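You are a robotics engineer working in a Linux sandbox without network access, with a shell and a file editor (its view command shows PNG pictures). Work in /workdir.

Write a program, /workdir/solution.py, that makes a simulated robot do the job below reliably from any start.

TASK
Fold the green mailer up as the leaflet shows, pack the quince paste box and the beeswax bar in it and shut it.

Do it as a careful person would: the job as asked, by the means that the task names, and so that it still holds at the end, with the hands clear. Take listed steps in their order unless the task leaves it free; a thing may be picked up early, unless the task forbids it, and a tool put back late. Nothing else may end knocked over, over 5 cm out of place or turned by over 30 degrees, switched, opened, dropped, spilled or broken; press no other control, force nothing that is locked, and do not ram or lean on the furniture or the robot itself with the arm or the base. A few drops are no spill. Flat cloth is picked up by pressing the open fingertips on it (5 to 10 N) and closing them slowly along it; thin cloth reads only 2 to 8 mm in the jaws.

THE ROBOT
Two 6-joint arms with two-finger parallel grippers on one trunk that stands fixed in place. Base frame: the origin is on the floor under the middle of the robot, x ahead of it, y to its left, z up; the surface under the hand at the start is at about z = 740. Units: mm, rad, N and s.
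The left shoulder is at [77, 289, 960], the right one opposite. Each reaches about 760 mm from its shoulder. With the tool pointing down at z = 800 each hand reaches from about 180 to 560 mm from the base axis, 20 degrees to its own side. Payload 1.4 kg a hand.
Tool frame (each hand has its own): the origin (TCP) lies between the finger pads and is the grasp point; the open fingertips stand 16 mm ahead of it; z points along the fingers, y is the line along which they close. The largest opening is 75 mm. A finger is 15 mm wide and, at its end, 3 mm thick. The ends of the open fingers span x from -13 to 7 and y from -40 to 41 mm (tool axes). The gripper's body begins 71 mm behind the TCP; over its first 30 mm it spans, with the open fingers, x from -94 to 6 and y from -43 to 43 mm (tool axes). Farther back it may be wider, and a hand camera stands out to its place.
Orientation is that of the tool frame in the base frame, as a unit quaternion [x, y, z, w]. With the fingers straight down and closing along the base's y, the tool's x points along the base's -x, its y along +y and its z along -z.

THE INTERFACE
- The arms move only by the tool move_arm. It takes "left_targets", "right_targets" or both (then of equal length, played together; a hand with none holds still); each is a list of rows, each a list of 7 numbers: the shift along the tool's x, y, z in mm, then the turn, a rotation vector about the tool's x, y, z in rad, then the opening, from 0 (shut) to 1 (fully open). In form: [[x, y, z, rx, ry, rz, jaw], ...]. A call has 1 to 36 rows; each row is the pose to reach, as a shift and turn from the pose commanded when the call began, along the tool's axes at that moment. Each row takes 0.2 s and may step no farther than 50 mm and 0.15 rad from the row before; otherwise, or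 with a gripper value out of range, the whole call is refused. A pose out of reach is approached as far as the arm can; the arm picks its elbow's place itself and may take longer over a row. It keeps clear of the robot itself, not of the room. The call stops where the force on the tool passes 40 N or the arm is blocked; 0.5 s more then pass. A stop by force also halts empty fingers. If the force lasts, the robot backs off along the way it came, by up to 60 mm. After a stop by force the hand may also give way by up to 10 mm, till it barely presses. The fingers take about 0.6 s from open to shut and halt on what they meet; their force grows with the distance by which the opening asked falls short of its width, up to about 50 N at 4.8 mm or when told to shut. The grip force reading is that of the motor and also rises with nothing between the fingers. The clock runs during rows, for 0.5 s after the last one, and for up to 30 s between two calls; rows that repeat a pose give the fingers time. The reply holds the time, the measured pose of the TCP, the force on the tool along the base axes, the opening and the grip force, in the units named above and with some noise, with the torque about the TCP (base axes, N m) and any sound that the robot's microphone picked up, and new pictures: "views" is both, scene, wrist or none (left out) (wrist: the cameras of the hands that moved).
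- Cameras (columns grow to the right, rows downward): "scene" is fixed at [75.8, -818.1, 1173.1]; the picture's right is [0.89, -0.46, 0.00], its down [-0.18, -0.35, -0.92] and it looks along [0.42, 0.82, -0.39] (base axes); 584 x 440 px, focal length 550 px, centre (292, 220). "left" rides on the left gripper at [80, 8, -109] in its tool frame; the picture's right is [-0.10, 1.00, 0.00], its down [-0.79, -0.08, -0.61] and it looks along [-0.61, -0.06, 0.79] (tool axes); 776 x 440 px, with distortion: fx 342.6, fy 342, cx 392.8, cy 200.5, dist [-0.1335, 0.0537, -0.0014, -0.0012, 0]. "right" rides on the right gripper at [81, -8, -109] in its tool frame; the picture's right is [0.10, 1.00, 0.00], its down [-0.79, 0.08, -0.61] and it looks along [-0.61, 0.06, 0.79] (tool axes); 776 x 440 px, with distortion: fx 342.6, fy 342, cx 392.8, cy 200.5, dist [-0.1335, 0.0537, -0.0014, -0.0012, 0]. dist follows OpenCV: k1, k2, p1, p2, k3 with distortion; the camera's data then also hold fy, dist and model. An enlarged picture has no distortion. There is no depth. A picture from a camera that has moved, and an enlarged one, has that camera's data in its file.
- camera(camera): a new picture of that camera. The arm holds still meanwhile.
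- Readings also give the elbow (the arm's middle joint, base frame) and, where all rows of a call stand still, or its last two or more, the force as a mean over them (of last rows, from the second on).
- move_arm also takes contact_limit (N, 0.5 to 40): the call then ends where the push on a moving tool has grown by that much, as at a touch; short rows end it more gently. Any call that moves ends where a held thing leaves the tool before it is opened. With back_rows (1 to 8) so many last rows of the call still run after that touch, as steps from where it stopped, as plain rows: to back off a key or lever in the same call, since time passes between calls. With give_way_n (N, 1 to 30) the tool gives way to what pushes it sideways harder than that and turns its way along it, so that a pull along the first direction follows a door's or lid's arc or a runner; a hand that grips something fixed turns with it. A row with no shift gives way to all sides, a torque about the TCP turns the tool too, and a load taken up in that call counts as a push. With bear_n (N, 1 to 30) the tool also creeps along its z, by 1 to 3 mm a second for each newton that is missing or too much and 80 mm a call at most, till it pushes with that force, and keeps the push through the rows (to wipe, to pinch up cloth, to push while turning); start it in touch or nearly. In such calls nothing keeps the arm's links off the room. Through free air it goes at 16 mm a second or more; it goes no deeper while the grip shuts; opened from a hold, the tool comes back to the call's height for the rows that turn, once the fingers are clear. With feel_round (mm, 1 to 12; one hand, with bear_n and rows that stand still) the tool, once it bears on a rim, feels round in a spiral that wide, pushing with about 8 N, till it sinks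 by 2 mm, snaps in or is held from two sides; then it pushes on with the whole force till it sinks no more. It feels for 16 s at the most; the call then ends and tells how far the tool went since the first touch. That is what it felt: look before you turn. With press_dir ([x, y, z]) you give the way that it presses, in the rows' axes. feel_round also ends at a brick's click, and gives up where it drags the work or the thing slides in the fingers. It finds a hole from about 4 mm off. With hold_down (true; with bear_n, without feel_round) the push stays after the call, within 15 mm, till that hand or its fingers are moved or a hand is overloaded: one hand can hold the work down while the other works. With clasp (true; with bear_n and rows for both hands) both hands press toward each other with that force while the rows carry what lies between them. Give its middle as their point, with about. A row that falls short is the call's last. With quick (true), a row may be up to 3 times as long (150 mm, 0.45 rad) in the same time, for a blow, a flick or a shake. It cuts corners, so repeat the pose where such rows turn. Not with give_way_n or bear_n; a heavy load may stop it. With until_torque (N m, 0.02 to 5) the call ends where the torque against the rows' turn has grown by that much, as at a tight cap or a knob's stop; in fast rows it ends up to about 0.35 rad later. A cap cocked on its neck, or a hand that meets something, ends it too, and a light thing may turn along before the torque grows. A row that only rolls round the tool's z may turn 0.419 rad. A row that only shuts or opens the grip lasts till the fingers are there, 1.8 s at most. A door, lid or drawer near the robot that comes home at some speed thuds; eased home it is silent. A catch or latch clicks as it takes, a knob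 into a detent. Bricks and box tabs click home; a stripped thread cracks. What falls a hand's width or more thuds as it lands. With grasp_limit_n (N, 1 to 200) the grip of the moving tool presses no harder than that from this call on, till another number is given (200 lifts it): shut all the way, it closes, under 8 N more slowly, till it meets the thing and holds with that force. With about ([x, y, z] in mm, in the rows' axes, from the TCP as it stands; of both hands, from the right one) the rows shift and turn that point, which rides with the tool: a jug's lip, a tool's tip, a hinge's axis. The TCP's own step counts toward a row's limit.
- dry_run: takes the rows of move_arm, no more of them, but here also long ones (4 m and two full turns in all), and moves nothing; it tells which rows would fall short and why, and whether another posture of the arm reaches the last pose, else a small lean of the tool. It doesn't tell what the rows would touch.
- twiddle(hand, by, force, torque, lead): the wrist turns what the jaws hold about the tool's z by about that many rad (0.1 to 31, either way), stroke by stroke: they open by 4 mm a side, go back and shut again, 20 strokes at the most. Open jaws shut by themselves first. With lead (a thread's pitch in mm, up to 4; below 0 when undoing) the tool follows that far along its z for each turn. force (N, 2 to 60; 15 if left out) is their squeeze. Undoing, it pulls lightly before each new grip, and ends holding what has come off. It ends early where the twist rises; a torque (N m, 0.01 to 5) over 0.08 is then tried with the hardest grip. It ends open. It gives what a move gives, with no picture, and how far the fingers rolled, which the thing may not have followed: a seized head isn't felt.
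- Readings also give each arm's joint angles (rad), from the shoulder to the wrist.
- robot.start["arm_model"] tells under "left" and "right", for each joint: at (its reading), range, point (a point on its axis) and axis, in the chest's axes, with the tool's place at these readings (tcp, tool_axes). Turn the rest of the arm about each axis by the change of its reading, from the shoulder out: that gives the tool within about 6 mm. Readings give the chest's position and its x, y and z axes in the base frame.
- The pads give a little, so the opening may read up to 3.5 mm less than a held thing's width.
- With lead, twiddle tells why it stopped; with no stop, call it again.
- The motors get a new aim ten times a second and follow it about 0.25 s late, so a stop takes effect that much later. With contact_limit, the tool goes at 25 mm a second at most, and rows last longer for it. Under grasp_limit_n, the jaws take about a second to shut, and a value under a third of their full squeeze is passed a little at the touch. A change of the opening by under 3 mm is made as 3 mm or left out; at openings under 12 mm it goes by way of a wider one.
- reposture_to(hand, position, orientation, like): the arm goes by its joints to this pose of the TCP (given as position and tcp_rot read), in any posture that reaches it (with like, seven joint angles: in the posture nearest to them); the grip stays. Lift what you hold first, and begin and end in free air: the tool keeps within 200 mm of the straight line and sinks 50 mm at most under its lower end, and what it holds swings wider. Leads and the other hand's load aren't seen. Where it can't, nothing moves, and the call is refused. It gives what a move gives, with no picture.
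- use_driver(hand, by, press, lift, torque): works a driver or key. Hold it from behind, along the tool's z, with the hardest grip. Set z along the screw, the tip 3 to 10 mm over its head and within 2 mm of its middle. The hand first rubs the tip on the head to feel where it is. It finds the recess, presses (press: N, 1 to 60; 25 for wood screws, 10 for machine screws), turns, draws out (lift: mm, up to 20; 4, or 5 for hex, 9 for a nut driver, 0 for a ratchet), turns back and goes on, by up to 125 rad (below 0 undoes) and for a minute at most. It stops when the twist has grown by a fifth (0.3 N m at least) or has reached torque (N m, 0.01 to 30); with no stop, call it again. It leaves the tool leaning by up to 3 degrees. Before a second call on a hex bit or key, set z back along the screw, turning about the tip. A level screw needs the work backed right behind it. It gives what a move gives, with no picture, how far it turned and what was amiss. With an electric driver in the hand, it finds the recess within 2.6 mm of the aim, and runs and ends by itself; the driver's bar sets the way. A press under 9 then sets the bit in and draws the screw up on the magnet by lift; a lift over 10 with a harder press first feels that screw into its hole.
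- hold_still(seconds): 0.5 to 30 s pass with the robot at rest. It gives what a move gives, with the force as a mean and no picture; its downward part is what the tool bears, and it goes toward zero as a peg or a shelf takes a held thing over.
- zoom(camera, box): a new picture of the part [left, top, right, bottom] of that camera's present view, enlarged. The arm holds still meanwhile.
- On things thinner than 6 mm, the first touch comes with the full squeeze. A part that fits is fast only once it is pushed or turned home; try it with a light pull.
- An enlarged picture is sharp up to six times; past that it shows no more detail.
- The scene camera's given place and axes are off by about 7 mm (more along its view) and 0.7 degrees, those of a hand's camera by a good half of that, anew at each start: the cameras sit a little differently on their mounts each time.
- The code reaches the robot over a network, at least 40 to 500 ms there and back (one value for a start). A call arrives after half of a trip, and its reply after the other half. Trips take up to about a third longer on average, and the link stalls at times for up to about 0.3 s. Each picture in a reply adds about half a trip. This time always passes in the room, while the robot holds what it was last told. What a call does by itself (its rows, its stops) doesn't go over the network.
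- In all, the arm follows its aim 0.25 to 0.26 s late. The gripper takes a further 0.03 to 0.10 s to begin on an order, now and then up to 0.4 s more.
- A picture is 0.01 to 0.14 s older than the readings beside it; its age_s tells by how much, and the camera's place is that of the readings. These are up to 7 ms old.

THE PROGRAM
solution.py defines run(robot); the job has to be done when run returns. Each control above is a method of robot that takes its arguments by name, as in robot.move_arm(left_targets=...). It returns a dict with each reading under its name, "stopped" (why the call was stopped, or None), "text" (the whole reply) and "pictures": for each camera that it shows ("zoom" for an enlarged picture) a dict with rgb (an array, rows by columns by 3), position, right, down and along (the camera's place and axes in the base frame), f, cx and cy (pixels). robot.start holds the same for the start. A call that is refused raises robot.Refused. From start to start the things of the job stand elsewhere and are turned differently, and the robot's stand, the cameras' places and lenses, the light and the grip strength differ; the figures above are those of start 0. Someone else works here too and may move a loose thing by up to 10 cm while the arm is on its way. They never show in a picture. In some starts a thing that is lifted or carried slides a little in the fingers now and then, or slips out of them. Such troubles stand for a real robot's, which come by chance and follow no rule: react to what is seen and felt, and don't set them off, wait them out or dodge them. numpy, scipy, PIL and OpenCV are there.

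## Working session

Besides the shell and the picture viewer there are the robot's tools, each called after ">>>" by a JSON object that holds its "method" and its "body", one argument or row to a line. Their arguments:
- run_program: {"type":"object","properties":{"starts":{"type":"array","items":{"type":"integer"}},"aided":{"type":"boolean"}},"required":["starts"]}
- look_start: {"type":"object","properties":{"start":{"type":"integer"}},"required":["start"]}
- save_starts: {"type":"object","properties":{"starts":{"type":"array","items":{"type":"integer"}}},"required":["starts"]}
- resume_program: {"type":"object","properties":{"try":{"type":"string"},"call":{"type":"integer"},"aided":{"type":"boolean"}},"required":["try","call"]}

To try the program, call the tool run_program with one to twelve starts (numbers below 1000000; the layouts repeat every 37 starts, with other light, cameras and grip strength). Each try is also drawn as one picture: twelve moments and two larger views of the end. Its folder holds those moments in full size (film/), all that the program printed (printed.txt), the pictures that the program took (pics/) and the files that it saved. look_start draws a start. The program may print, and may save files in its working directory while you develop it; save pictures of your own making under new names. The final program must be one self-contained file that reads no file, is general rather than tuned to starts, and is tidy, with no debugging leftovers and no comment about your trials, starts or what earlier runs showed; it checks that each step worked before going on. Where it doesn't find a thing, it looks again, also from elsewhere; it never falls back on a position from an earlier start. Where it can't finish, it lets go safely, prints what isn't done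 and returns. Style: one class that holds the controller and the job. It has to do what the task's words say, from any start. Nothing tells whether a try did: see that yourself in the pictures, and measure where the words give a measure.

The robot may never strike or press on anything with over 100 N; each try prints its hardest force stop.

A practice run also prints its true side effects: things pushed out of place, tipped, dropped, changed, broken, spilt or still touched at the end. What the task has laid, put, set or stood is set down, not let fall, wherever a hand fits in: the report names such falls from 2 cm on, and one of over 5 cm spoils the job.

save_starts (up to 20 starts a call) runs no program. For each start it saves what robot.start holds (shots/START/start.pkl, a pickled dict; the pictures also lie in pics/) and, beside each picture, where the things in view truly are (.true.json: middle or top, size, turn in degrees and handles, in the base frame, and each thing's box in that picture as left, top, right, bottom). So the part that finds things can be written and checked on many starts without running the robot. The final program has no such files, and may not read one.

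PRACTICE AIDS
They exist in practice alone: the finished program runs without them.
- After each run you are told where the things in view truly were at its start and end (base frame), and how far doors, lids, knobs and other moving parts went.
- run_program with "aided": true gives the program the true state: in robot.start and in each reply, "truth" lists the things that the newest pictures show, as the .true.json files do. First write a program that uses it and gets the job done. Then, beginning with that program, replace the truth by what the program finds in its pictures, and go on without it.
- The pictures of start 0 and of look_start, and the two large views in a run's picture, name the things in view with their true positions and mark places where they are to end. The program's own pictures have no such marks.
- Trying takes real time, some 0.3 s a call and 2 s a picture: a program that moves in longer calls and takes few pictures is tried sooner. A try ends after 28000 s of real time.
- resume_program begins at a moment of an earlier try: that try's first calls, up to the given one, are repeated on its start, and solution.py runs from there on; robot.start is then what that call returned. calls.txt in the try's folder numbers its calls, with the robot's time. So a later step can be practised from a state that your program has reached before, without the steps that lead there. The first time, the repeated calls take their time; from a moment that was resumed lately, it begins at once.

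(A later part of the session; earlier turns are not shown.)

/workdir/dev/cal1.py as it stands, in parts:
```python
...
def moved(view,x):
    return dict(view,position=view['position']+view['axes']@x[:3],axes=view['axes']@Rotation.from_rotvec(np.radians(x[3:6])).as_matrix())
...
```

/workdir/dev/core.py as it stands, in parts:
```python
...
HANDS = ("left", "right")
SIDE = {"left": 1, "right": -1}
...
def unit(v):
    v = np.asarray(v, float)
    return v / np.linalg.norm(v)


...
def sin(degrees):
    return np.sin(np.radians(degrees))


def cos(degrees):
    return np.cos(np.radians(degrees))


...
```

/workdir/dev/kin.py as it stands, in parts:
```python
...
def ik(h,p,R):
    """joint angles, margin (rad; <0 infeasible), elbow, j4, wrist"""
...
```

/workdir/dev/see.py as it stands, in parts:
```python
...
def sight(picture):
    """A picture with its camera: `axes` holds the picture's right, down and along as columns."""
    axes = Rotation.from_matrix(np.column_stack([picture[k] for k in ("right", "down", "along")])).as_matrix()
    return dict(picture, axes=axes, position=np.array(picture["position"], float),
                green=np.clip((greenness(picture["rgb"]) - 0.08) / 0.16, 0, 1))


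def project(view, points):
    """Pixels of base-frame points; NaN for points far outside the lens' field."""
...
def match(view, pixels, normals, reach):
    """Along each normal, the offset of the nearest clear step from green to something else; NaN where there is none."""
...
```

View /workdir/pics/m.png

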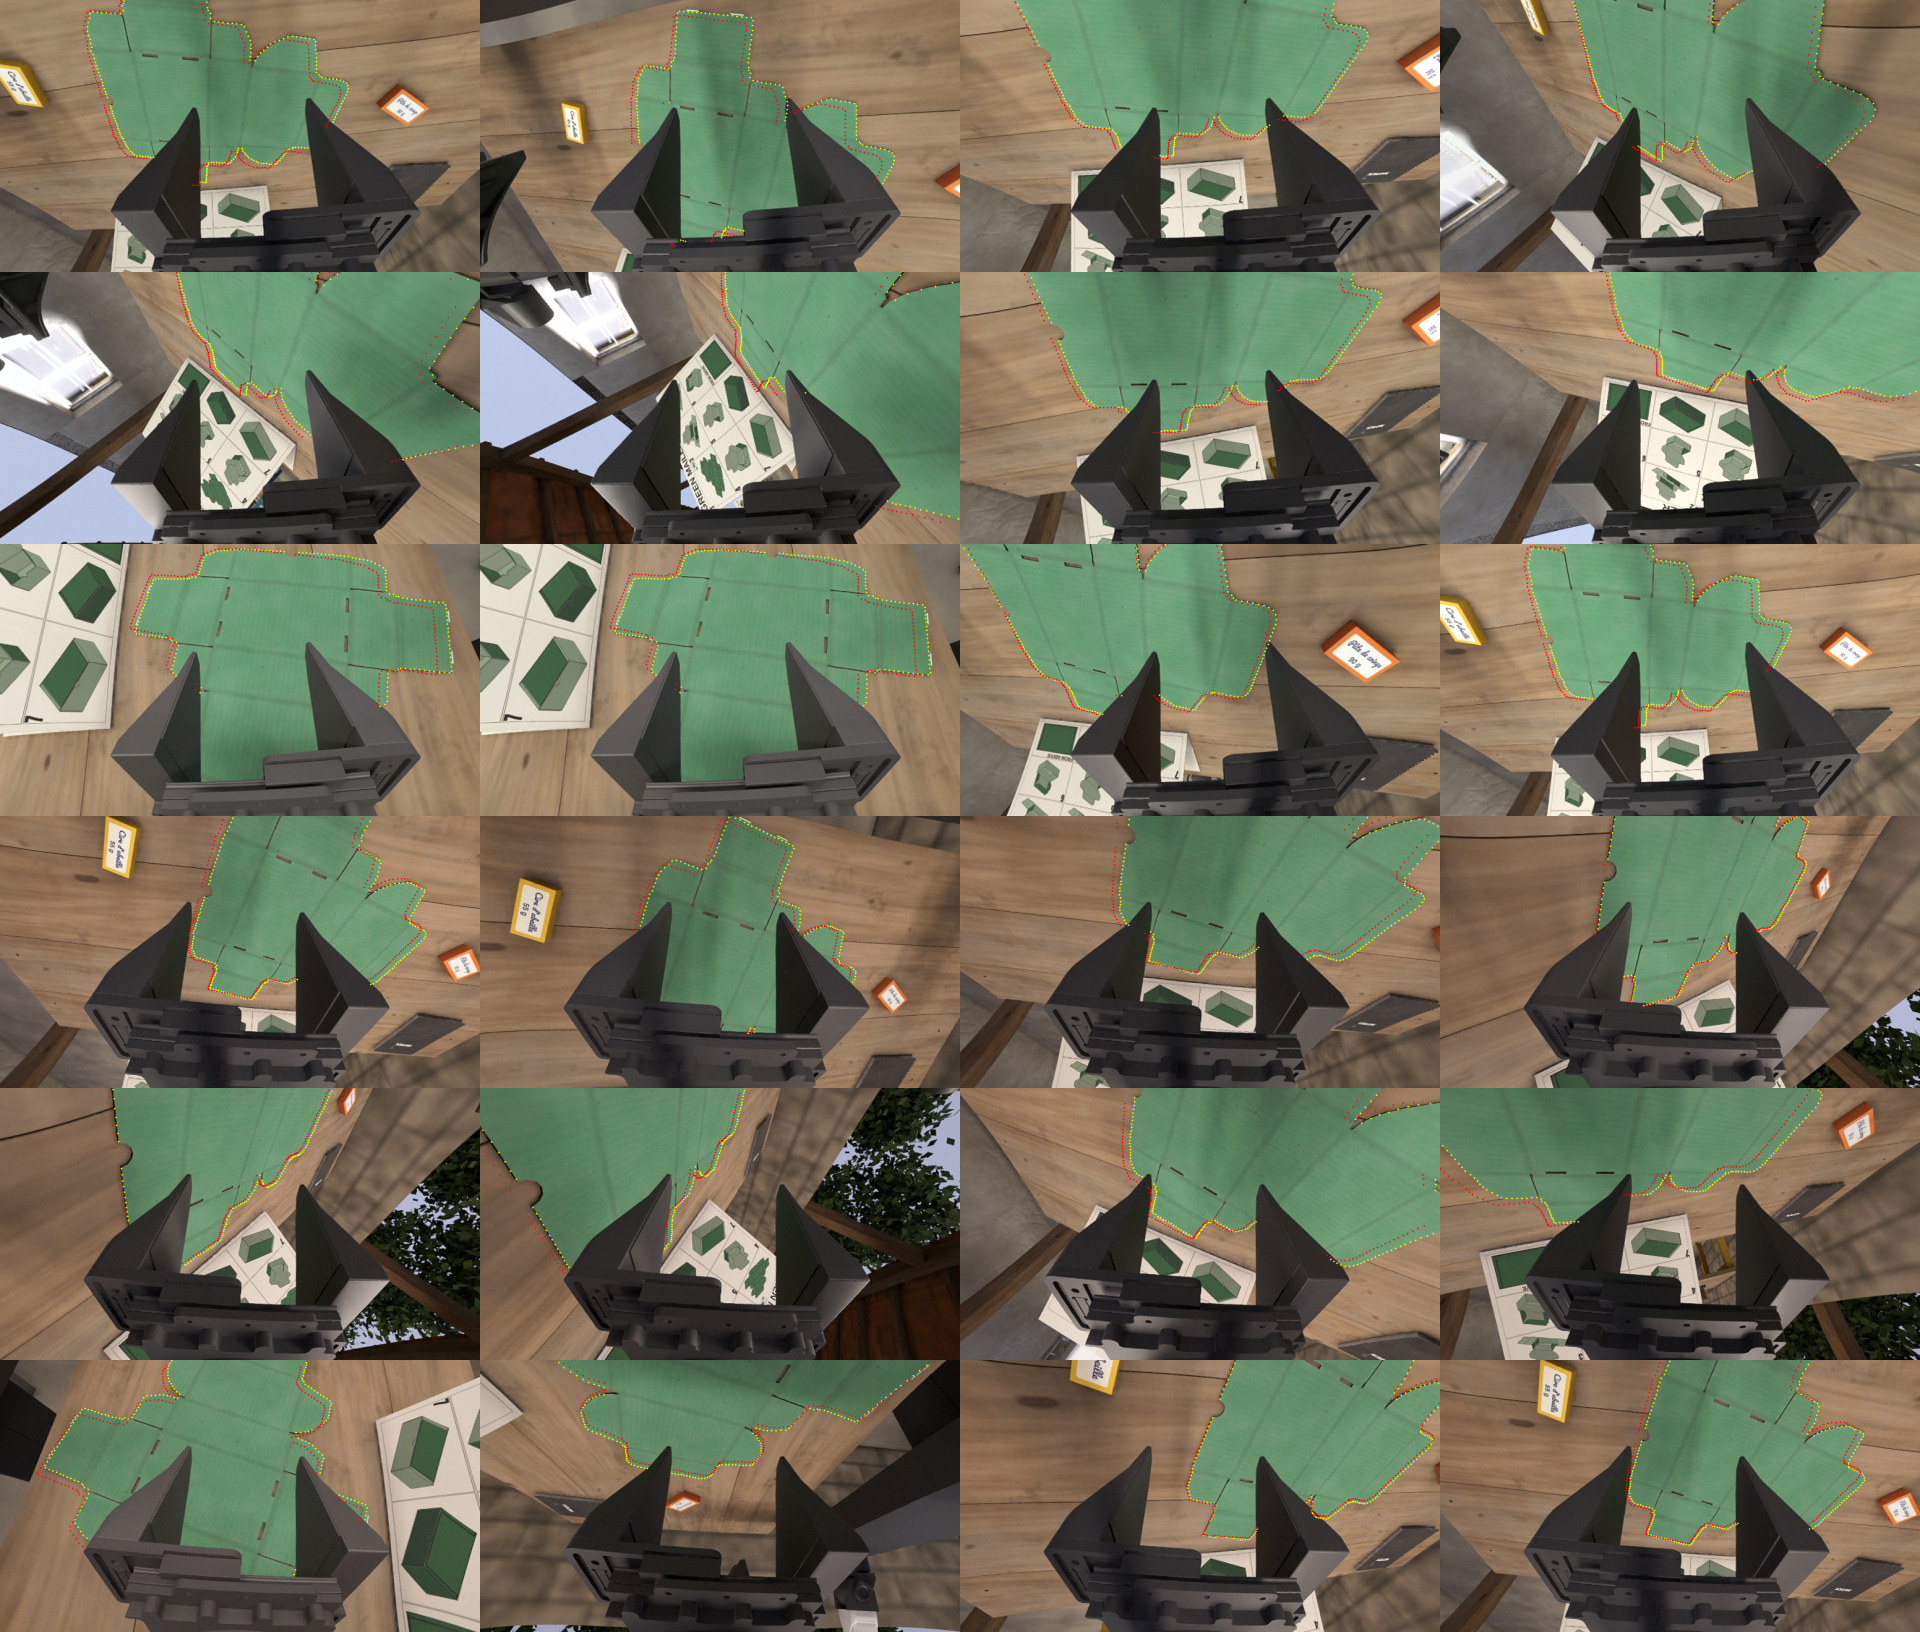

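```bash
cd /workdir/dev; python3 cal1.py > /tmp/cal1.txt; cat > cal2.py <<'E'
import pickle,sys
from see import *
import kin
np.set_printoptions(precision=1,suppress=True,linewidth=190)
res=pickle.load(open('cal1.pkl','rb'))
def mount(st,h):
    c=st['pictures'][h]; p=np.array(st[h+'_position']); R=Rotation.from_quat(st[h+'_tcp_rot']).as_matrix()
    A=Rotation.from_matrix(np.column_stack([c[k] for k in('right','down','along')])).as_matrix()
    return (c['position']-p)@R, R.T@A
def screws(h,p,R):
    s=SIDE[h]; q,m,E,J4,W=kin.ik(h,p,R); e=np.array([np.cos(q[0]),np.sin(q[0]),0]); n=np.cross(Z,e); o=np.array([60,300.*s,960]); l=(W-J4)/74
    return q,[(o,Z),(o+20*e,n),(E,n),(J4,n),(W,np.cross(n,l)),(W,R[:,2])]
for k in res:
    st,_=pickle.load(open(f'/workdir/runs/062_start{k}/cal.pkl','rb'))
    for h in HANDS:
        mp,mR=mount(st,h); D=[d for d in res[k] if d['hand']==h]; A=[];b=[];Js=[];Q=[];Jt=[]
        for d in D:
            v=d['view']; R=v['axes']@mR.T; p=v['position']-R@mp; q,S=screws(h,p,R); Q.append(q)
            J=np.array([np.r_[np.cross(a,v['position']-o)@v['axes']*np.pi/180,a@v['axes']] for o,a in S]).T
            Jt.append(np.array([np.cross(a,p+16*R[:,2]-o)*np.pi/180 for o,a in S]).T)
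            J=np.c_[J,np.eye(6)]; Js.append(J)
            L=np.linalg.cholesky(np.linalg.inv(d['C']*1+np.diag([.5,.5,.5,.1,.1,.1])**2)).T
            A.append(L@J); b.append(L@d['x'])
        A.append(np.diag(1/np.array([1.5]*6+[3,3,3,.5,.5,.5]))); b.append(np.zeros(12))
        x=np.linalg.lstsq(np.vstack(A),np.concatenate(b),rcond=None)[0]
        print(k,h,'dq',np.round(x[:6],2).tolist(),'mount',np.round(x[6:],2).tolist())
        if k==0:
            print(mp,mR)
            for d,J,q,T in zip(D,Js,Q,Jt): print('   q',np.degrees(q).round(),'res',d['x']-J@x,'tip err',T@x[:6])
E
python3 cal2.py
```

```text
0 left dq [-0.46, -1.06, 1.85, -2.07, -0.89, 0.62] mount [-6.72, -4.14, 1.01, -0.33, -0.16, 0.47]
[  80.     8.8 -109.7] [[-0.1 -0.8 -0.6]
 [ 1.  -0.1 -0.1]
 [-0.  -0.6  0.8]]
   q [-40.  29.  75.  75.  -0. -39.] res [-2.2 -0.1 -1.5 -0.1  0.1 -0.1] tip err [ 0.9 -0.4 -2.3]
   q [-39.  41.  67.  81.  20. -35.] res [-1.  -1.5  2.2 -0.6 -0.3 -0.2] tip err [-0.1 -0.1 -3.3]
   q [-41.  42.  64.  66.  -6. -40.] res [-1.1  0.6 -0.5  0.2  0.4 -0.1] tip err [ 1.  -1.4 -0.3]
   q [-17.  31.  99.  38.  33. -21.] res [-0.3 -0.2 -0.5 -0.4  0.  -0. ] tip err [-1.5 -0.1 -2.5]
   q [-16.  24. 126.  -5.  40. -36.] res [-0.6 -0.8  0.8 -0.2 -0.   0.2] tip err [-3.  -0.1 -0.6]
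   q [-17.  27. 134. -36.  47. -54.] res [ 0.5 -0.   1.5 -0.5  0.   0.3] tip err [-4.2 -0.3  1.4]
   q [-47.  63.  28.  86. -13. -46.] res [-1.3 -1.4 -0.6  0.3  0.3  0.1] tip err [ 2.3 -3.5  0.8]
   q [-46.  39.  79.  32.  -6. -49.] res [-0.2  0.1  0.7  0.5  0.2  0.7] tip err [-0.6 -1.   1.7]
   q [ -16.   42.   92.   24.   51. -117.] res [ 5.3  1.9  1.2  0.4 -0.6 -0.3] tip err [-3.8 -1.8 -0.4]
   q [ -16.   42.   93.   24.   51. -117.] res [ 5.3  1.6  1.1  0.4 -0.6 -0.2] tip err [-3.8 -1.8 -0.4]
   q [-18.  31.  86.  60.  10. -19.] res [-0.2  0.5 -2.3 -0.   0.1 -0.3] tip err [ 0.2  0.1 -2.3]
   q [-40.  31.  72.  76.   0. -39.] res [-1.8  0.2 -1.6  0.   0.1 -0.2] tip err [ 0.9 -0.5 -2.2]
0 right dq [-0.13, 1.29, -1.88, 2.53, 0.44, -1.15] mount [-0.34, 4.71, 1.33, -0.29, -0.29, -0.37]
[  81.1   -7.8 -109. ] [[ 0.1 -0.8 -0.6]
 [ 1.   0.1  0.1]
 [ 0.  -0.6  0.8]]
   q [24. 15. 95. 69.  0. 24.] res [-1.4  0.7  0.9 -0.2  0.1 -0.1] tip err [-1.5 -3.8  2.2]
   q [ 24.  28.  88.  78. -16.  20.] res [ 1.4 -0.4 -0.3 -0.9 -0.7 -0.4] tip err [-0.9 -3.4  2.5]
   q [27. 26. 90. 55.  4. 26.] res [-2.6  0.4  1.   0.1  0.1 -0.1] tip err [-1.5 -4.2 -0.2]
   q [ -1.  31.  99.  50. -35.  -1.] res [ 0.6  2.2  0.8 -0.   0.2  0.1] tip err [-1.1 -2.6 -0.5]
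   q [ -4.  24. 123.  15. -49.  11.] res [ 0.  -0.9  1.8  0.4  0.5  0.3] tip err [ 1.3 -2.3 -2.8]
   q [ -3.  24. 132. -10. -62.  29.] res [ 0.3  0.7 -0.1  0.3  0.2  0.5] tip err [ 3.8 -1.8 -4.3]
   q [41. 48. 56. 81. 22. 40.] res [ 0.7  2.   1.7 -0.3 -0.2 -0. ] tip err [-1.9 -5.5  0.7]
   q [ 34.  21. 106.  22.  -1.  39.] res [-5.  -1.1 -1.9  0.4  0.4 -0.4] tip err [ 0.3 -3.5 -3.8]
   q [  1.  42.  91.  46. -55.  91.] res [ 0.7 -2.5 -2.1  0.1 -0.1 -0.2] tip err [ 0.4 -1.5 -3.1]
   q [ 30.  29.  87.  51. -22. -58.] res [-0.1 -2.  -2.   0.3 -0.   0.2] tip err [-0.4 -3.4 -1.7]
   q [  1.  27.  94.  59. -10.   1.] res [ 0.8  1.9  0.7 -0.2  0.3  0.2] tip err [-2.4 -3.   0.8]
   q [24. 16. 95. 69. -0. 24.] res [-1.2  0.8  1.3 -0.1  0.1 -0.1] tip err [-1.5 -3.8  2.1]
37 left dq [-0.34, -1.02, 1.75, -1.96, -0.78, 1.12] mount [0.11, -1.1, -1.04, -0.45, 0.36, 0.42]
37 right dq [-0.11, 1.3, -1.94, 2.55, 0.42, -1.0] mount [-2.92, -2.31, -6.63, 0.24, -0.05, 0.05]
74 left dq [-0.28, -1.08, 1.93, -2.09, -0.93, 1.12] mount [2.13, -1.87, -1.7, -0.45, -0.01, -0.02]
74 right dq [-0.1, 1.14, -1.6, 2.33, 0.41, -1.36] mount [-2.28, -0.42, -1.98, 0.28, 0.28, 0.21]
111 left dq [-0.37, -1.06, 1.97, -2.1, -0.83, 1.19] mount [-3.44, -5.14, -4.49, -0.18, -0.33, 0.16]
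111 right dq [-0.18, 1.22, -1.7, 2.41, 0.4, -1.53] mount [2.96, -4.22, 4.0, -0.59, 0.37, -0.15]
```

```bash
cd /workdir/dev; cat > cal3.py <<'E'
import pickle,sys
from see import *
import kin
np.set_printoptions(precision=1,suppress=True,linewidth=190)
res=pickle.load(open('cal1.pkl','rb'))
def mount(st,h):
    c=st['pictures'][h]; p=np.array(st[h+'_position']); R=Rotation.from_quat(st[h+'_tcp_rot']).as_matrix()
    A=Rotation.from_matrix(np.column_stack([c[k] for k in('right','down','along')])).as_matrix()
    return (c['position']-p)@R, R.T@A
def screws(h,p,R):
    s=SIDE[h]; q,m,E,J4,W=kin.ik(h,p,R); e=np.array([np.cos(q[0]),np.sin(q[0]),0]); n=np.cross(Z,e); o=np.array([60,300.*s,960]); l=(W-J4)/74
    return q,[(o,Z),(o+20*e,n),(E,n),(J4,n),(W,np.cross(n,l)),(W,R[:,2])]
ST={k:pickle.load(open(f'/workdir/runs/062_start{k}/cal.pkl','rb'))[0] for k in res}
def fit(grav=0,geo=0,show=False):
    names={}; rows=[]; info=[]
    def col(n,sd): return names.setdefault(n,(len(names),sd))[0]
    for k in res:
        for d in res[k]:
            h=d['hand']
            if h=='zoom': continue
            mp,mR=mount(ST[k],h); v=d['view']; R=v['axes']@mR.T; p=v['position']-R@mp; q,S=screws(h,p,R); J={}; T={}
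            tip=p+16*R[:,2]
            rot=lambda o,a: np.r_[np.cross(a,v['position']-o)@v['axes']*np.pi/180,a@v['axes']]
            tr=lambda a: np.r_[a@v['axes'],0,0,0]
            W=S[4][0]; masses=[((S[1][0]+S[2][0])/2,1.2,1),((S[2][0]+S[3][0])/2,1.0,2),(S[3][0],.4,3),(W,.4,4),(W+R[:,2]*70,.7,5)]
            for i,(o,a) in enumerate(S):
                J[col(f'dq{i+1}{h}',2)]=rot(o,a)
                if grav and 0<i<5: J[col(f'g{i+1}',grav)]=rot(o,a)*sum(np.cross((c-o)/1000,-Z*9.81*m)@a for c,m,l in masses if l>=i)
            if geo:
                for nm,a in (('bx',X),('by',Y),('bz',Z),('l2',unit(S[2][0]-S[1][0])),('l3',unit(S[3][0]-S[2][0])),('l4',unit(W-S[3][0])),('side',S[1][1])): J[col(nm+h,geo)]=tr(a)
                for nm,a in (('rx',X),('ry',Y)): J[col(nm+h,geo/4)]=rot(S[0][0],a)
            for i in range(6): J[col(f'm{i}{h}{k}',3.5 if i<3 else .4)]=np.eye(6)[i]
            J[col('x',.4)]=-tr(X); J[col('y',.4)]=-tr(Y); J[col('z',.4)]=-tr(Z); J[col('yaw',.4)]=-rot(np.array([433,-103,740.]),Z)
            L=np.linalg.cholesky(np.linalg.inv(d['C']+np.diag([.3,.3,.3,.05,.05,.05])**2)).T
            rows.append((J,L,d,q,(tip-v['position'])@v['axes'],k))
    N=len(names); A=[];b=[];Js=[]
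    for J,L,d,*_ in rows:
        M=np.zeros((6,N))
        for c,val in J.items(): M[:,c]=val
        Js.append(M); A.append(L@M); b.append(L@d['x'])
    A.append(np.diag([1/sd for _,sd in names.values()])); b.append(np.zeros(N)); A=np.vstack(A); b=np.concatenate(b)
    x=np.linalg.lstsq(A,b,rcond=None)[0]
    E=[]
    for M,(J,L,d,q,t,k) in zip(Js,rows):
        r=d['x']-M@x; e=(r[:3]+np.cross(np.radians(r[3:]),t))@d['view']['axes'].T; E.append(e)
        if show and k==0: print('  ',d['hand'],np.degrees(q).round(),r,'tip res',e)
    print('grav',grav,'geo',geo,'chi2',((A@x-b)**2).sum().round(),len(b),'tip res rms',np.sqrt((np.array(E)**2).mean(0)).round(2).tolist())
    print({n:round(float(x[i]),2) for n,(i,_) in names.items() if n[0]!='m'})
fit(); fit(grav=.3); fit(geo=2); fit(grav=.3,geo=2,show=True)
E
python3 cal3.py
```

```text
grav 0 geo 0 chi2 3963.0 640 tip res rms [1.0, 0.89, 0.92]
{'dq1left': -1.32, 'dq2left': 0.26, 'dq3left': 0.25, 'dq4left': -1.68, 'dq5left': -0.67, 'dq6left': 1.86, 'x': -3.36, 'y': -7.08, 'z': -2.66, 'yaw': -1.72, 'dq1right': -1.18, 'dq2right': 0.53, 'dq3right': 0.08, 'dq4right': 1.44, 'dq5right': 0.32, 'dq6right': -0.83}
grav 0.3 geo 0 chi2 2465.0 644 tip res rms [0.83, 0.83, 0.72]
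{'dq1left': -1.29, 'dq2left': -0.57, 'g2': 0.06, 'dq3left': -0.71, 'g3': 0.18, 'dq4left': -1.61, 'g4': 0.8, 'dq5left': -0.98, 'g5': -0.61, 'dq6left': 1.78, 'x': -1.92, 'y': -6.67, 'z': -0.6, 'yaw': -1.63, 'dq1right': -1.05, 'dq2right': 0.11, 'dq3right': -1.44, 'dq4right': 1.81, 'dq5right': 0.5, 'dq6right': -0.76}
grav 0 geo 2 chi2 2074.0 658 tip res rms [0.9, 0.71, 0.68]
{'dq1left': -0.31, 'dq2left': 0.8, 'dq3left': 0.33, 'dq4left': -1.7, 'dq5left': -0.63, 'dq6left': 1.93, 'bxleft': -3.9, 'byleft': 1.44, 'bzleft': -1.07, 'l2left': 2.94, 'l3left': -0.8, 'l4left': 0.12, 'sideleft': -2.84, 'rxleft': -0.15, 'ryleft': -0.68, 'x': -0.16, 'y': -0.2, 'z': 0.25, 'yaw': -0.83, 'dq1right': -0.39, 'dq2right': 1.11, 'dq3right': -0.07, 'dq4right': 1.68, 'dq5right': 0.23, 'dq6right': -0.92, 'bxright': 7.82, 'byright': 3.6, 'bzright': -5.29, 'l2right': 0.7, 'l3right': -2.25, 'l4right': -3.44, 'sideright': 1.28, 'rxright': -0.08, 'ryright': -0.85}
   left [-40.  29.  75.  75.  -0. -39.] [ 0.4  0.1  0.3 -0.1 -0.1  0.1] tip res [ 0.4  0.2 -0.1]
   left [-39.  41.  67.  81.  20. -35.] [ 1.1  0.1  0.2 -0.3 -0.2 -0. ] tip res [ 0.9  0.5 -0.1]
   left [-41.  42.  64.  66.  -6. -40.] [ 0.4  0.6  0.1 -0.   0.1 -0.1] tip res [0.6 0.5 0.4]
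   left [-17.  31.  99.  38.  33. -21.] [-0.7  0.3 -0.2 -0.   0.1 -0.1] tip res [ 0.  -0.2  0.6]
   left [-16.  24. 126.  -5.  40. -36.] [-0.3 -1.1  0.1  0.1 -0.1  0. ] tip res [-0.8 -1.2 -0.5]
   left [-17.  27. 134. -36.  47. -54.] [ 0.1  0.2 -0.7 -0.1  0.  -0. ] tip res [-0.4  0.8  0. ]
   left [-47.  63.  28.  86. -13. -46.] [ 0.2 -0.2 -0.7  0.  -0.1  0. ] tip res [-0.7 -0.1  0.3]
   left [-46.  39.  79.  32.  -6. -49.] [ 0.8  0.7  0.3  0.2 -0.3 -0. ] tip res [ 0.3 -0.1  0. ]
   left [ -16.   42.   92.   24.   51. -117.] [ 0.8 -0.5  0.3  0.   0.   0. ] tip res [-0.9 -0.6 -0.2]
   left [ -16.   42.   93.   24.   51. -117.] [ 0.8 -0.8  0.2  0.1  0.   0. ] tip res [-0.8 -1.   0. ]
   left [-18.  31.  86.  60.  10. -19.] [-0.9  1.1 -0.7  0.1  0.2 -0.1] tip res [ 0.3 -0.2  1.2]
   left [-40.  31.  72.  76.   0. -39.] [ 0.5  0.5  0.1  0.  -0.1 -0. ] tip res [0.4 0.2 0.2]
   right [24. 15. 95. 69.  0. 24.] [-0.1  1.  -0.5  0.1  0.  -0.1] tip res [ 0.2 -0.   0.8]
   right [ 24.  28.  88.  78. -16.  20.] [ 3.  -1.9 -1.  -0.4 -0.5 -0.2] tip res [-1.1  1.4  0.9]
   right [27. 26. 90. 55.  4. 26.] [-1.4  0.3  0.5  0.1  0.1  0. ] tip res [ 0.5 -1.1 -0.3]
   right [ -1.  31.  99.  50. -35.  -1.] [-0.1  0.4  0.  -0.1 -0.  -0. ] tip res [ 0.6 -0.3  0.2]
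   right [ -4.  24. 123.  15. -49.  11.] [-1.1 -1.5  1.8  0.   0.2 -0. ] tip res [ 0.6  1.4 -1.9]
   right [ -3.  24. 132. -10. -62.  29.] [-1.4 -0.1  0.3 -0.2  0.1 -0.1] tip res [ 0.7 -0.7 -1. ]
   right [41. 48. 56. 81. 22. 40.] [ 0.5  0.9 -0.4  0.1  0.   0. ] tip res [0.1 0.7 0.5]
   right [ 34.  21. 106.  22.  -1.  39.] [-1.1 -0.2 -0.4 -0.1  0.4 -0.1] tip res [-0.2 -0.3  0.2]
   right [  1.  42.  91.  46. -55.  91.] [-1.8 -0.8 -0.5 -0.1  0.2  0. ] tip res [-1.3  0.4  0.5]
   right [ 30.  29.  87.  51. -22. -58.] [ 1.6 -0.8  0.1 -0.  -0.3  0. ] tip res [-0.9 -0.3 -0.7]
   right [  1.  27.  94.  59. -10.   1.] [-0.2  0.2 -0.5  0.  -0.1  0. ] tip res [-0.1 -0.4  0.4]
   right [24. 16. 95. 69. -0. 24.] [ 0.2  1.  -0.   0.2  0.1 -0.1] tip res [0.3 0.3 0.3]
grav 0.3 geo 2 chi2 1174.0 662 tip res rms [0.68, 0.69, 0.56]
{'dq1left': -0.51, 'dq2left': -0.25, 'g2': 0.08, 'dq3left': -0.31, 'g3': 0.17, 'dq4left': -1.56, 'g4': 0.83, 'dq5left': -0.64, 'g5': 0.78, 'dq6left': 1.77, 'bxleft': -5.83, 'byleft': 1.55, 'bzleft': -1.18, 'l2left': 1.97, 'l3left': 1.74, 'l4left': 1.17, 'sideleft': 0.83, 'rxleft': -0.38, 'ryleft': -1.02, 'x': -0.01, 'y': -0.23, 'z': 0.05, 'yaw': -0.94, 'dq1right': -0.37, 'dq2right': 0.14, 'dq3right': -0.24, 'dq4right': 1.59, 'dq5right': 0.14, 'dq6right': -0.73, 'bxright': 6.16, 'byright': 4.27, 'bzright': -0.16, 'l2right': -0.02, 'l3right': 0.92, 'l4right': 1.92, 'sideright': -0.77, 'rxright': 0.14, 'ryright': -1.27}
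```

```bash
cd /workdir/dev; cat > cal4.py <<'E'
import pickle,sys
from see import *
from cal1 import moved
def mount(st,h):
    c=st['pictures'][h]; p=np.array(st[h+'_position']); R=Rotation.from_quat(st[h+'_tcp_rot']).as_matrix()
    A=Rotation.from_matrix(np.column_stack([c[k] for k in('right','down','along')])).as_matrix()
    return (c['position']-p)@R, R.T@A
D=[0,15,30,45,60,70,80]; XL=[-7,-16,-28,-44,-68,-94,-94]; TH=[3,5,7.5,12,18,23,25]
T=[]
for k in (0,37,74):
    st,out=pickle.load(open(f'/workdir/runs/062_start{k}/cal.pkl','rb'))
    row=[]
    for h,i in (('left',9),('right',21)):
        mp,mR=mount(st,h); v=sight(out[i]['pictures'][h]); v.update(position=mp,axes=mR)
        print(k,h,mp.round(1),np.degrees(Rotation.from_matrix(mR).as_rotvec()).round(2),v['f'],v['cx'],v['cy'])
        z=3; x0,y0=(230,140) if h=='left' else (210,110)
        im=cv2.resize(np.ascontiguousarray(v['rgb'][y0:y0+180,x0:x0+320]),None,fx=z,fy=z,interpolation=cv2.INTER_CUBIC); im=(255*(im/255)**.7).astype('u1')
        for s in (1,-1):
            for L,c in (([(xl,s*37.5,16-d) for d,xl in zip(D,XL)],(255,0,0)),([(7,s*37.5,16-d) for d in D],(0,0,255)),([(7,s*(37.5+t),16-d) for d,t in zip(D,TH)],(255,255,0))):
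                q=(project(v,np.array(L,float))-(x0,y0)+.5)*z
                cv2.polylines(im,[q.round().astype('i4')],False,c)
        row.append(im)
    T.append(np.hstack(row))
cv2.imwrite('/workdir/pics/m.png',np.vstack(T)[...,::-1])
E
python3 cal4.py
```

```text
0 left [  80.     8.8 -109.7] [-28.4 -31.3  91.7] 342.6 392.8 200.5
0 right [  81.1   -7.8 -109. ] [-30.6 -27.8  81.1] 342.6 392.8 200.5
37 left [  80.7    9.  -109.5] [-28.5 -31.5  91.8] 342.6 392.8 200.5
37 right [  80.6   -8.5 -109.2] [-30.6 -27.7  81.1] 342.6 392.8 200.5
74 left [  80.6    7.5 -109.5] [-28.3 -31.3  91.7] 342.6 392.8 200.5
74 right [  79.6   -7.7 -109.1] [-30.6 -27.7  81.2] 342.6 392.8 200.5
```

View /workdir/pics/m.png

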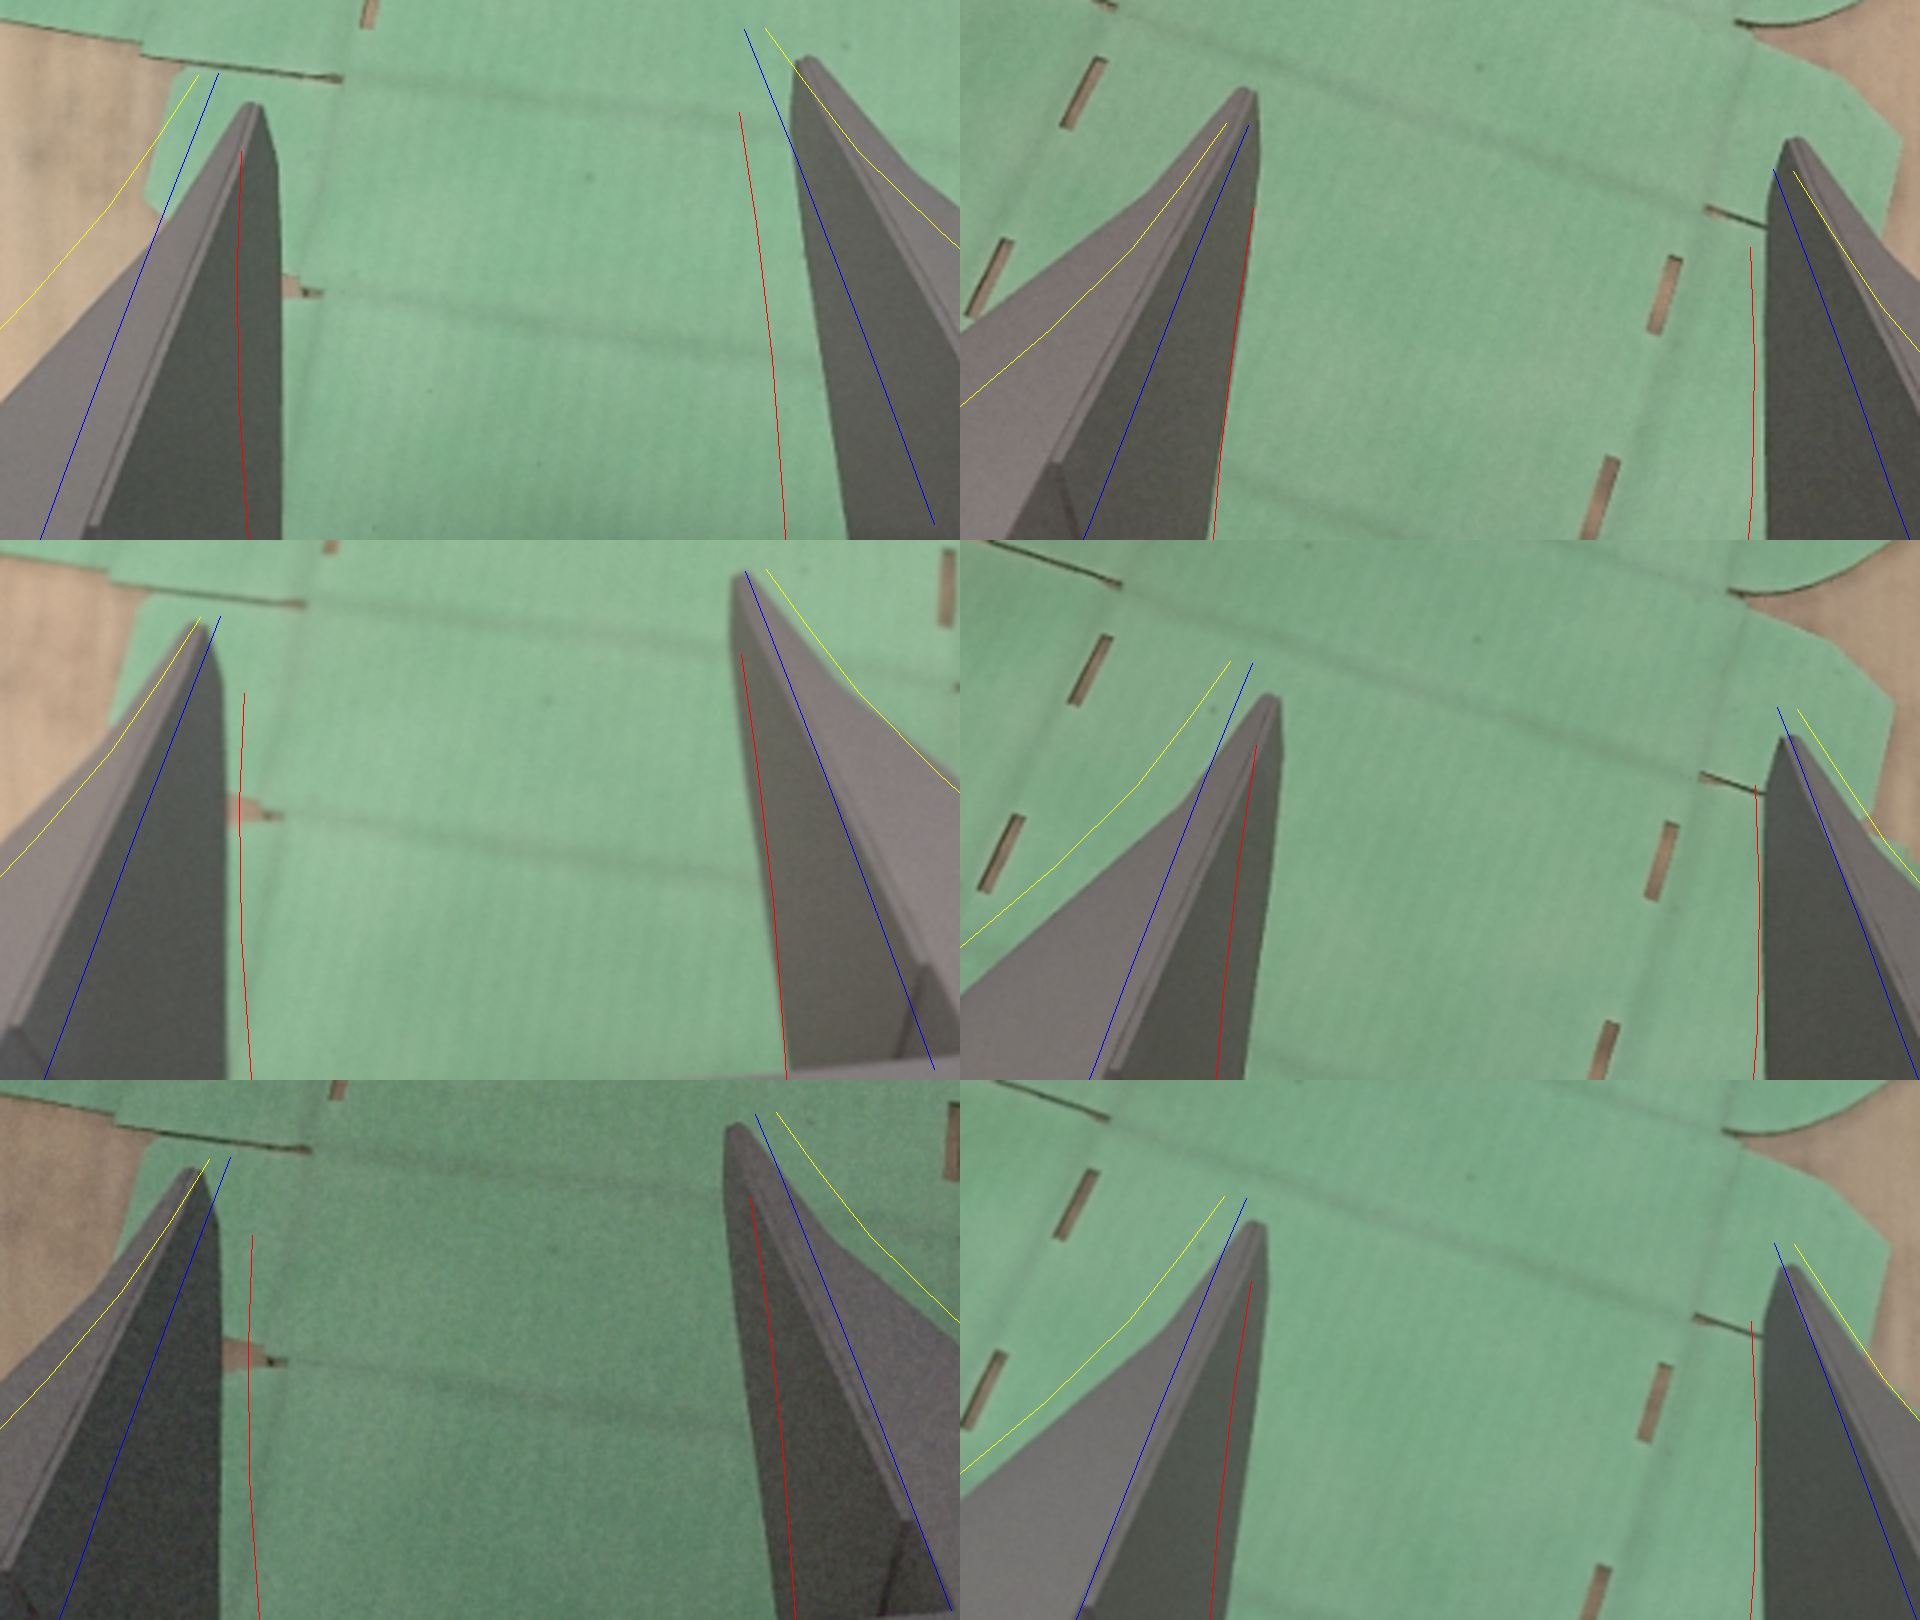

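```bash
cd /workdir/dev; cat > cal5.py <<'E'
import pickle,sys
from see import *
from cal1 import moved
np.set_printoptions(precision=1,suppress=True,linewidth=190)
def mount(st,h):
    c=st['pictures'][h]; p=np.array(st[h+'_position']); R=Rotation.from_quat(st[h+'_tcp_rot']).as_matrix()
    A=Rotation.from_matrix(np.column_stack([c[k] for k in('right','down','along')])).as_matrix()
    return (c['position']-p)@R, R.T@A
V=[]
for k in (0,37,74,111):
    st,out=pickle.load(open(f'/workdir/runs/062_start{k}/cal.pkl','rb'))
    for h in HANDS:
        S=[sight(r['pictures'][h]) for r in out if r.get('hand')==h]
        mp,mR=mount(st,h); mp=np.array([80.3,8.1*SIDE[h],-109.3]); v=dict(S[0],position=mp,axes=mR,green=np.max([s['green'] for s in S],0)); V.append(v)
ZO=np.array([15.5,10,-8,-14,-30.]); ZI=np.array([15.5,12,1,-14,-29,-44.])
sh0=np.r_[3,3.5,6.5,7.5,12,-7,-9,-16,-28,-44,-68]
def model(sh):
    P=[];Tn=[]
    for s in (1,-1):
        line=[(7,s*(37.5+t),z) for t,z in zip(sh[:5],ZO)][::-1]+[(6.5,s*39,16),(5,s*37.5,16)]+[(x,s*37.5,z) for x,z in zip(sh[5:],ZI)]
        line=np.array(line)
        for a,b,n in zip(line,line[1:],[8,3,9,3,1,1,5,2,5,6,6,6]):
            for i in range(n): P.append(a+(b-a)*(i+.5)/n); Tn.append((b-a)*s)
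    return np.array(P),np.array(Tn)
x=np.zeros((8,6)); sh=sh0.astype(float)
for reach in (25,25,15,8,4,3,3,3):
    P,Tn=model(sh); C=[]
    for v,xx in zip(V,x):
        w=moved(v,xx); px=project(w,P); t=project(w,P+Tn*.01)-px; n=t[:,::-1]*(1,-1)/np.linalg.norm(t,axis=1)[:,None]
        off=match(w,px,n,reach); C.append((px+n*off[:,None],n))
    def f(z):
        P,_=model(z[48:]); r=[np.nan_to_num(((project(moved(v,xx),P)-tg)*n).sum(1))/max(reach/8,.4) for v,xx,(tg,n) in zip(V,z[:48].reshape(8,6),C)]
        return np.r_[np.concatenate(r),(z[:48].reshape(8,6)/[3.5,3.5,3.5,.4,.4,.4]).ravel(),(z[48:]-sh0)/np.r_[.3,[4]*10]*(1 if reach<10 else 20)]
    s=least_squares(f,np.r_[x.ravel(),sh],loss='cauchy'); x=s.x[:48].reshape(8,6); sh=s.x[48:]
    print(reach,np.median(np.abs(s.fun[:8*len(P)]))*max(reach/8,.4),sum(np.isfinite(c[0][:,0]).sum() for c in C),8*len(P))
print(x,x.mean(0),sh)
T=[]
for v,xx in zip(V,x):
    px=project(moved(v,xx),model(sh)[0]); z=3; x0,y0=np.array([230,140]) if v['position'][1]>0 else (210,120)
    im=cv2.resize((v['green'][y0:y0+160,x0:x0+320]*255).astype('u1'),None,fx=z,fy=z,interpolation=cv2.INTER_CUBIC); im=np.dstack([im]*3)
    for p in (px-(x0,y0)+.5)*z: cv2.circle(im,tuple(p.round().astype(int)),2,(0,0,255),-1)
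    T.append(im)
cv2.imwrite('/workdir/pics/m.png',np.vstack([np.hstack(T[i:i+2]) for i in (0,2)]))
E
python3 cal5.py
```

```text
25 0.38236756097441554 765 880
25 0.39647057728945995 812 880
15 0.30777135290308755 812 880
8 0.24950750149018375 810 880
4 0.22321333734918966 821 880
3 0.21202369271852614 809 880
3 0.21979694857387302 802 880
3 0.22598559618398026 800 880
[[-8.2  0.7  5.7  2.   0.9 -0.1]
 [-0.9  6.8  3.6  1.  -0.1 -0.1]
 [ 0.3  3.2  3.8  1.7  1.   0.5]
 [-4.1  0.6 -3.7  1.5  0.5  0.1]
 [ 2.   1.6  3.   1.2  0.6  0.2]
 [-3.7  2.1  0.9  1.8  0.8  0.1]
 [-3.4 -1.   0.6  1.3  0.1  0.3]
 [ 2.2 -1.7  6.4  0.1  0.8 -0.4]] [-2.   1.6  2.5  1.3  0.6  0.1] [  0.1   1.6   4.6   5.8  12.2  -5.4  -8.2 -19.1 -28.7 -38.8 -50. ]
```

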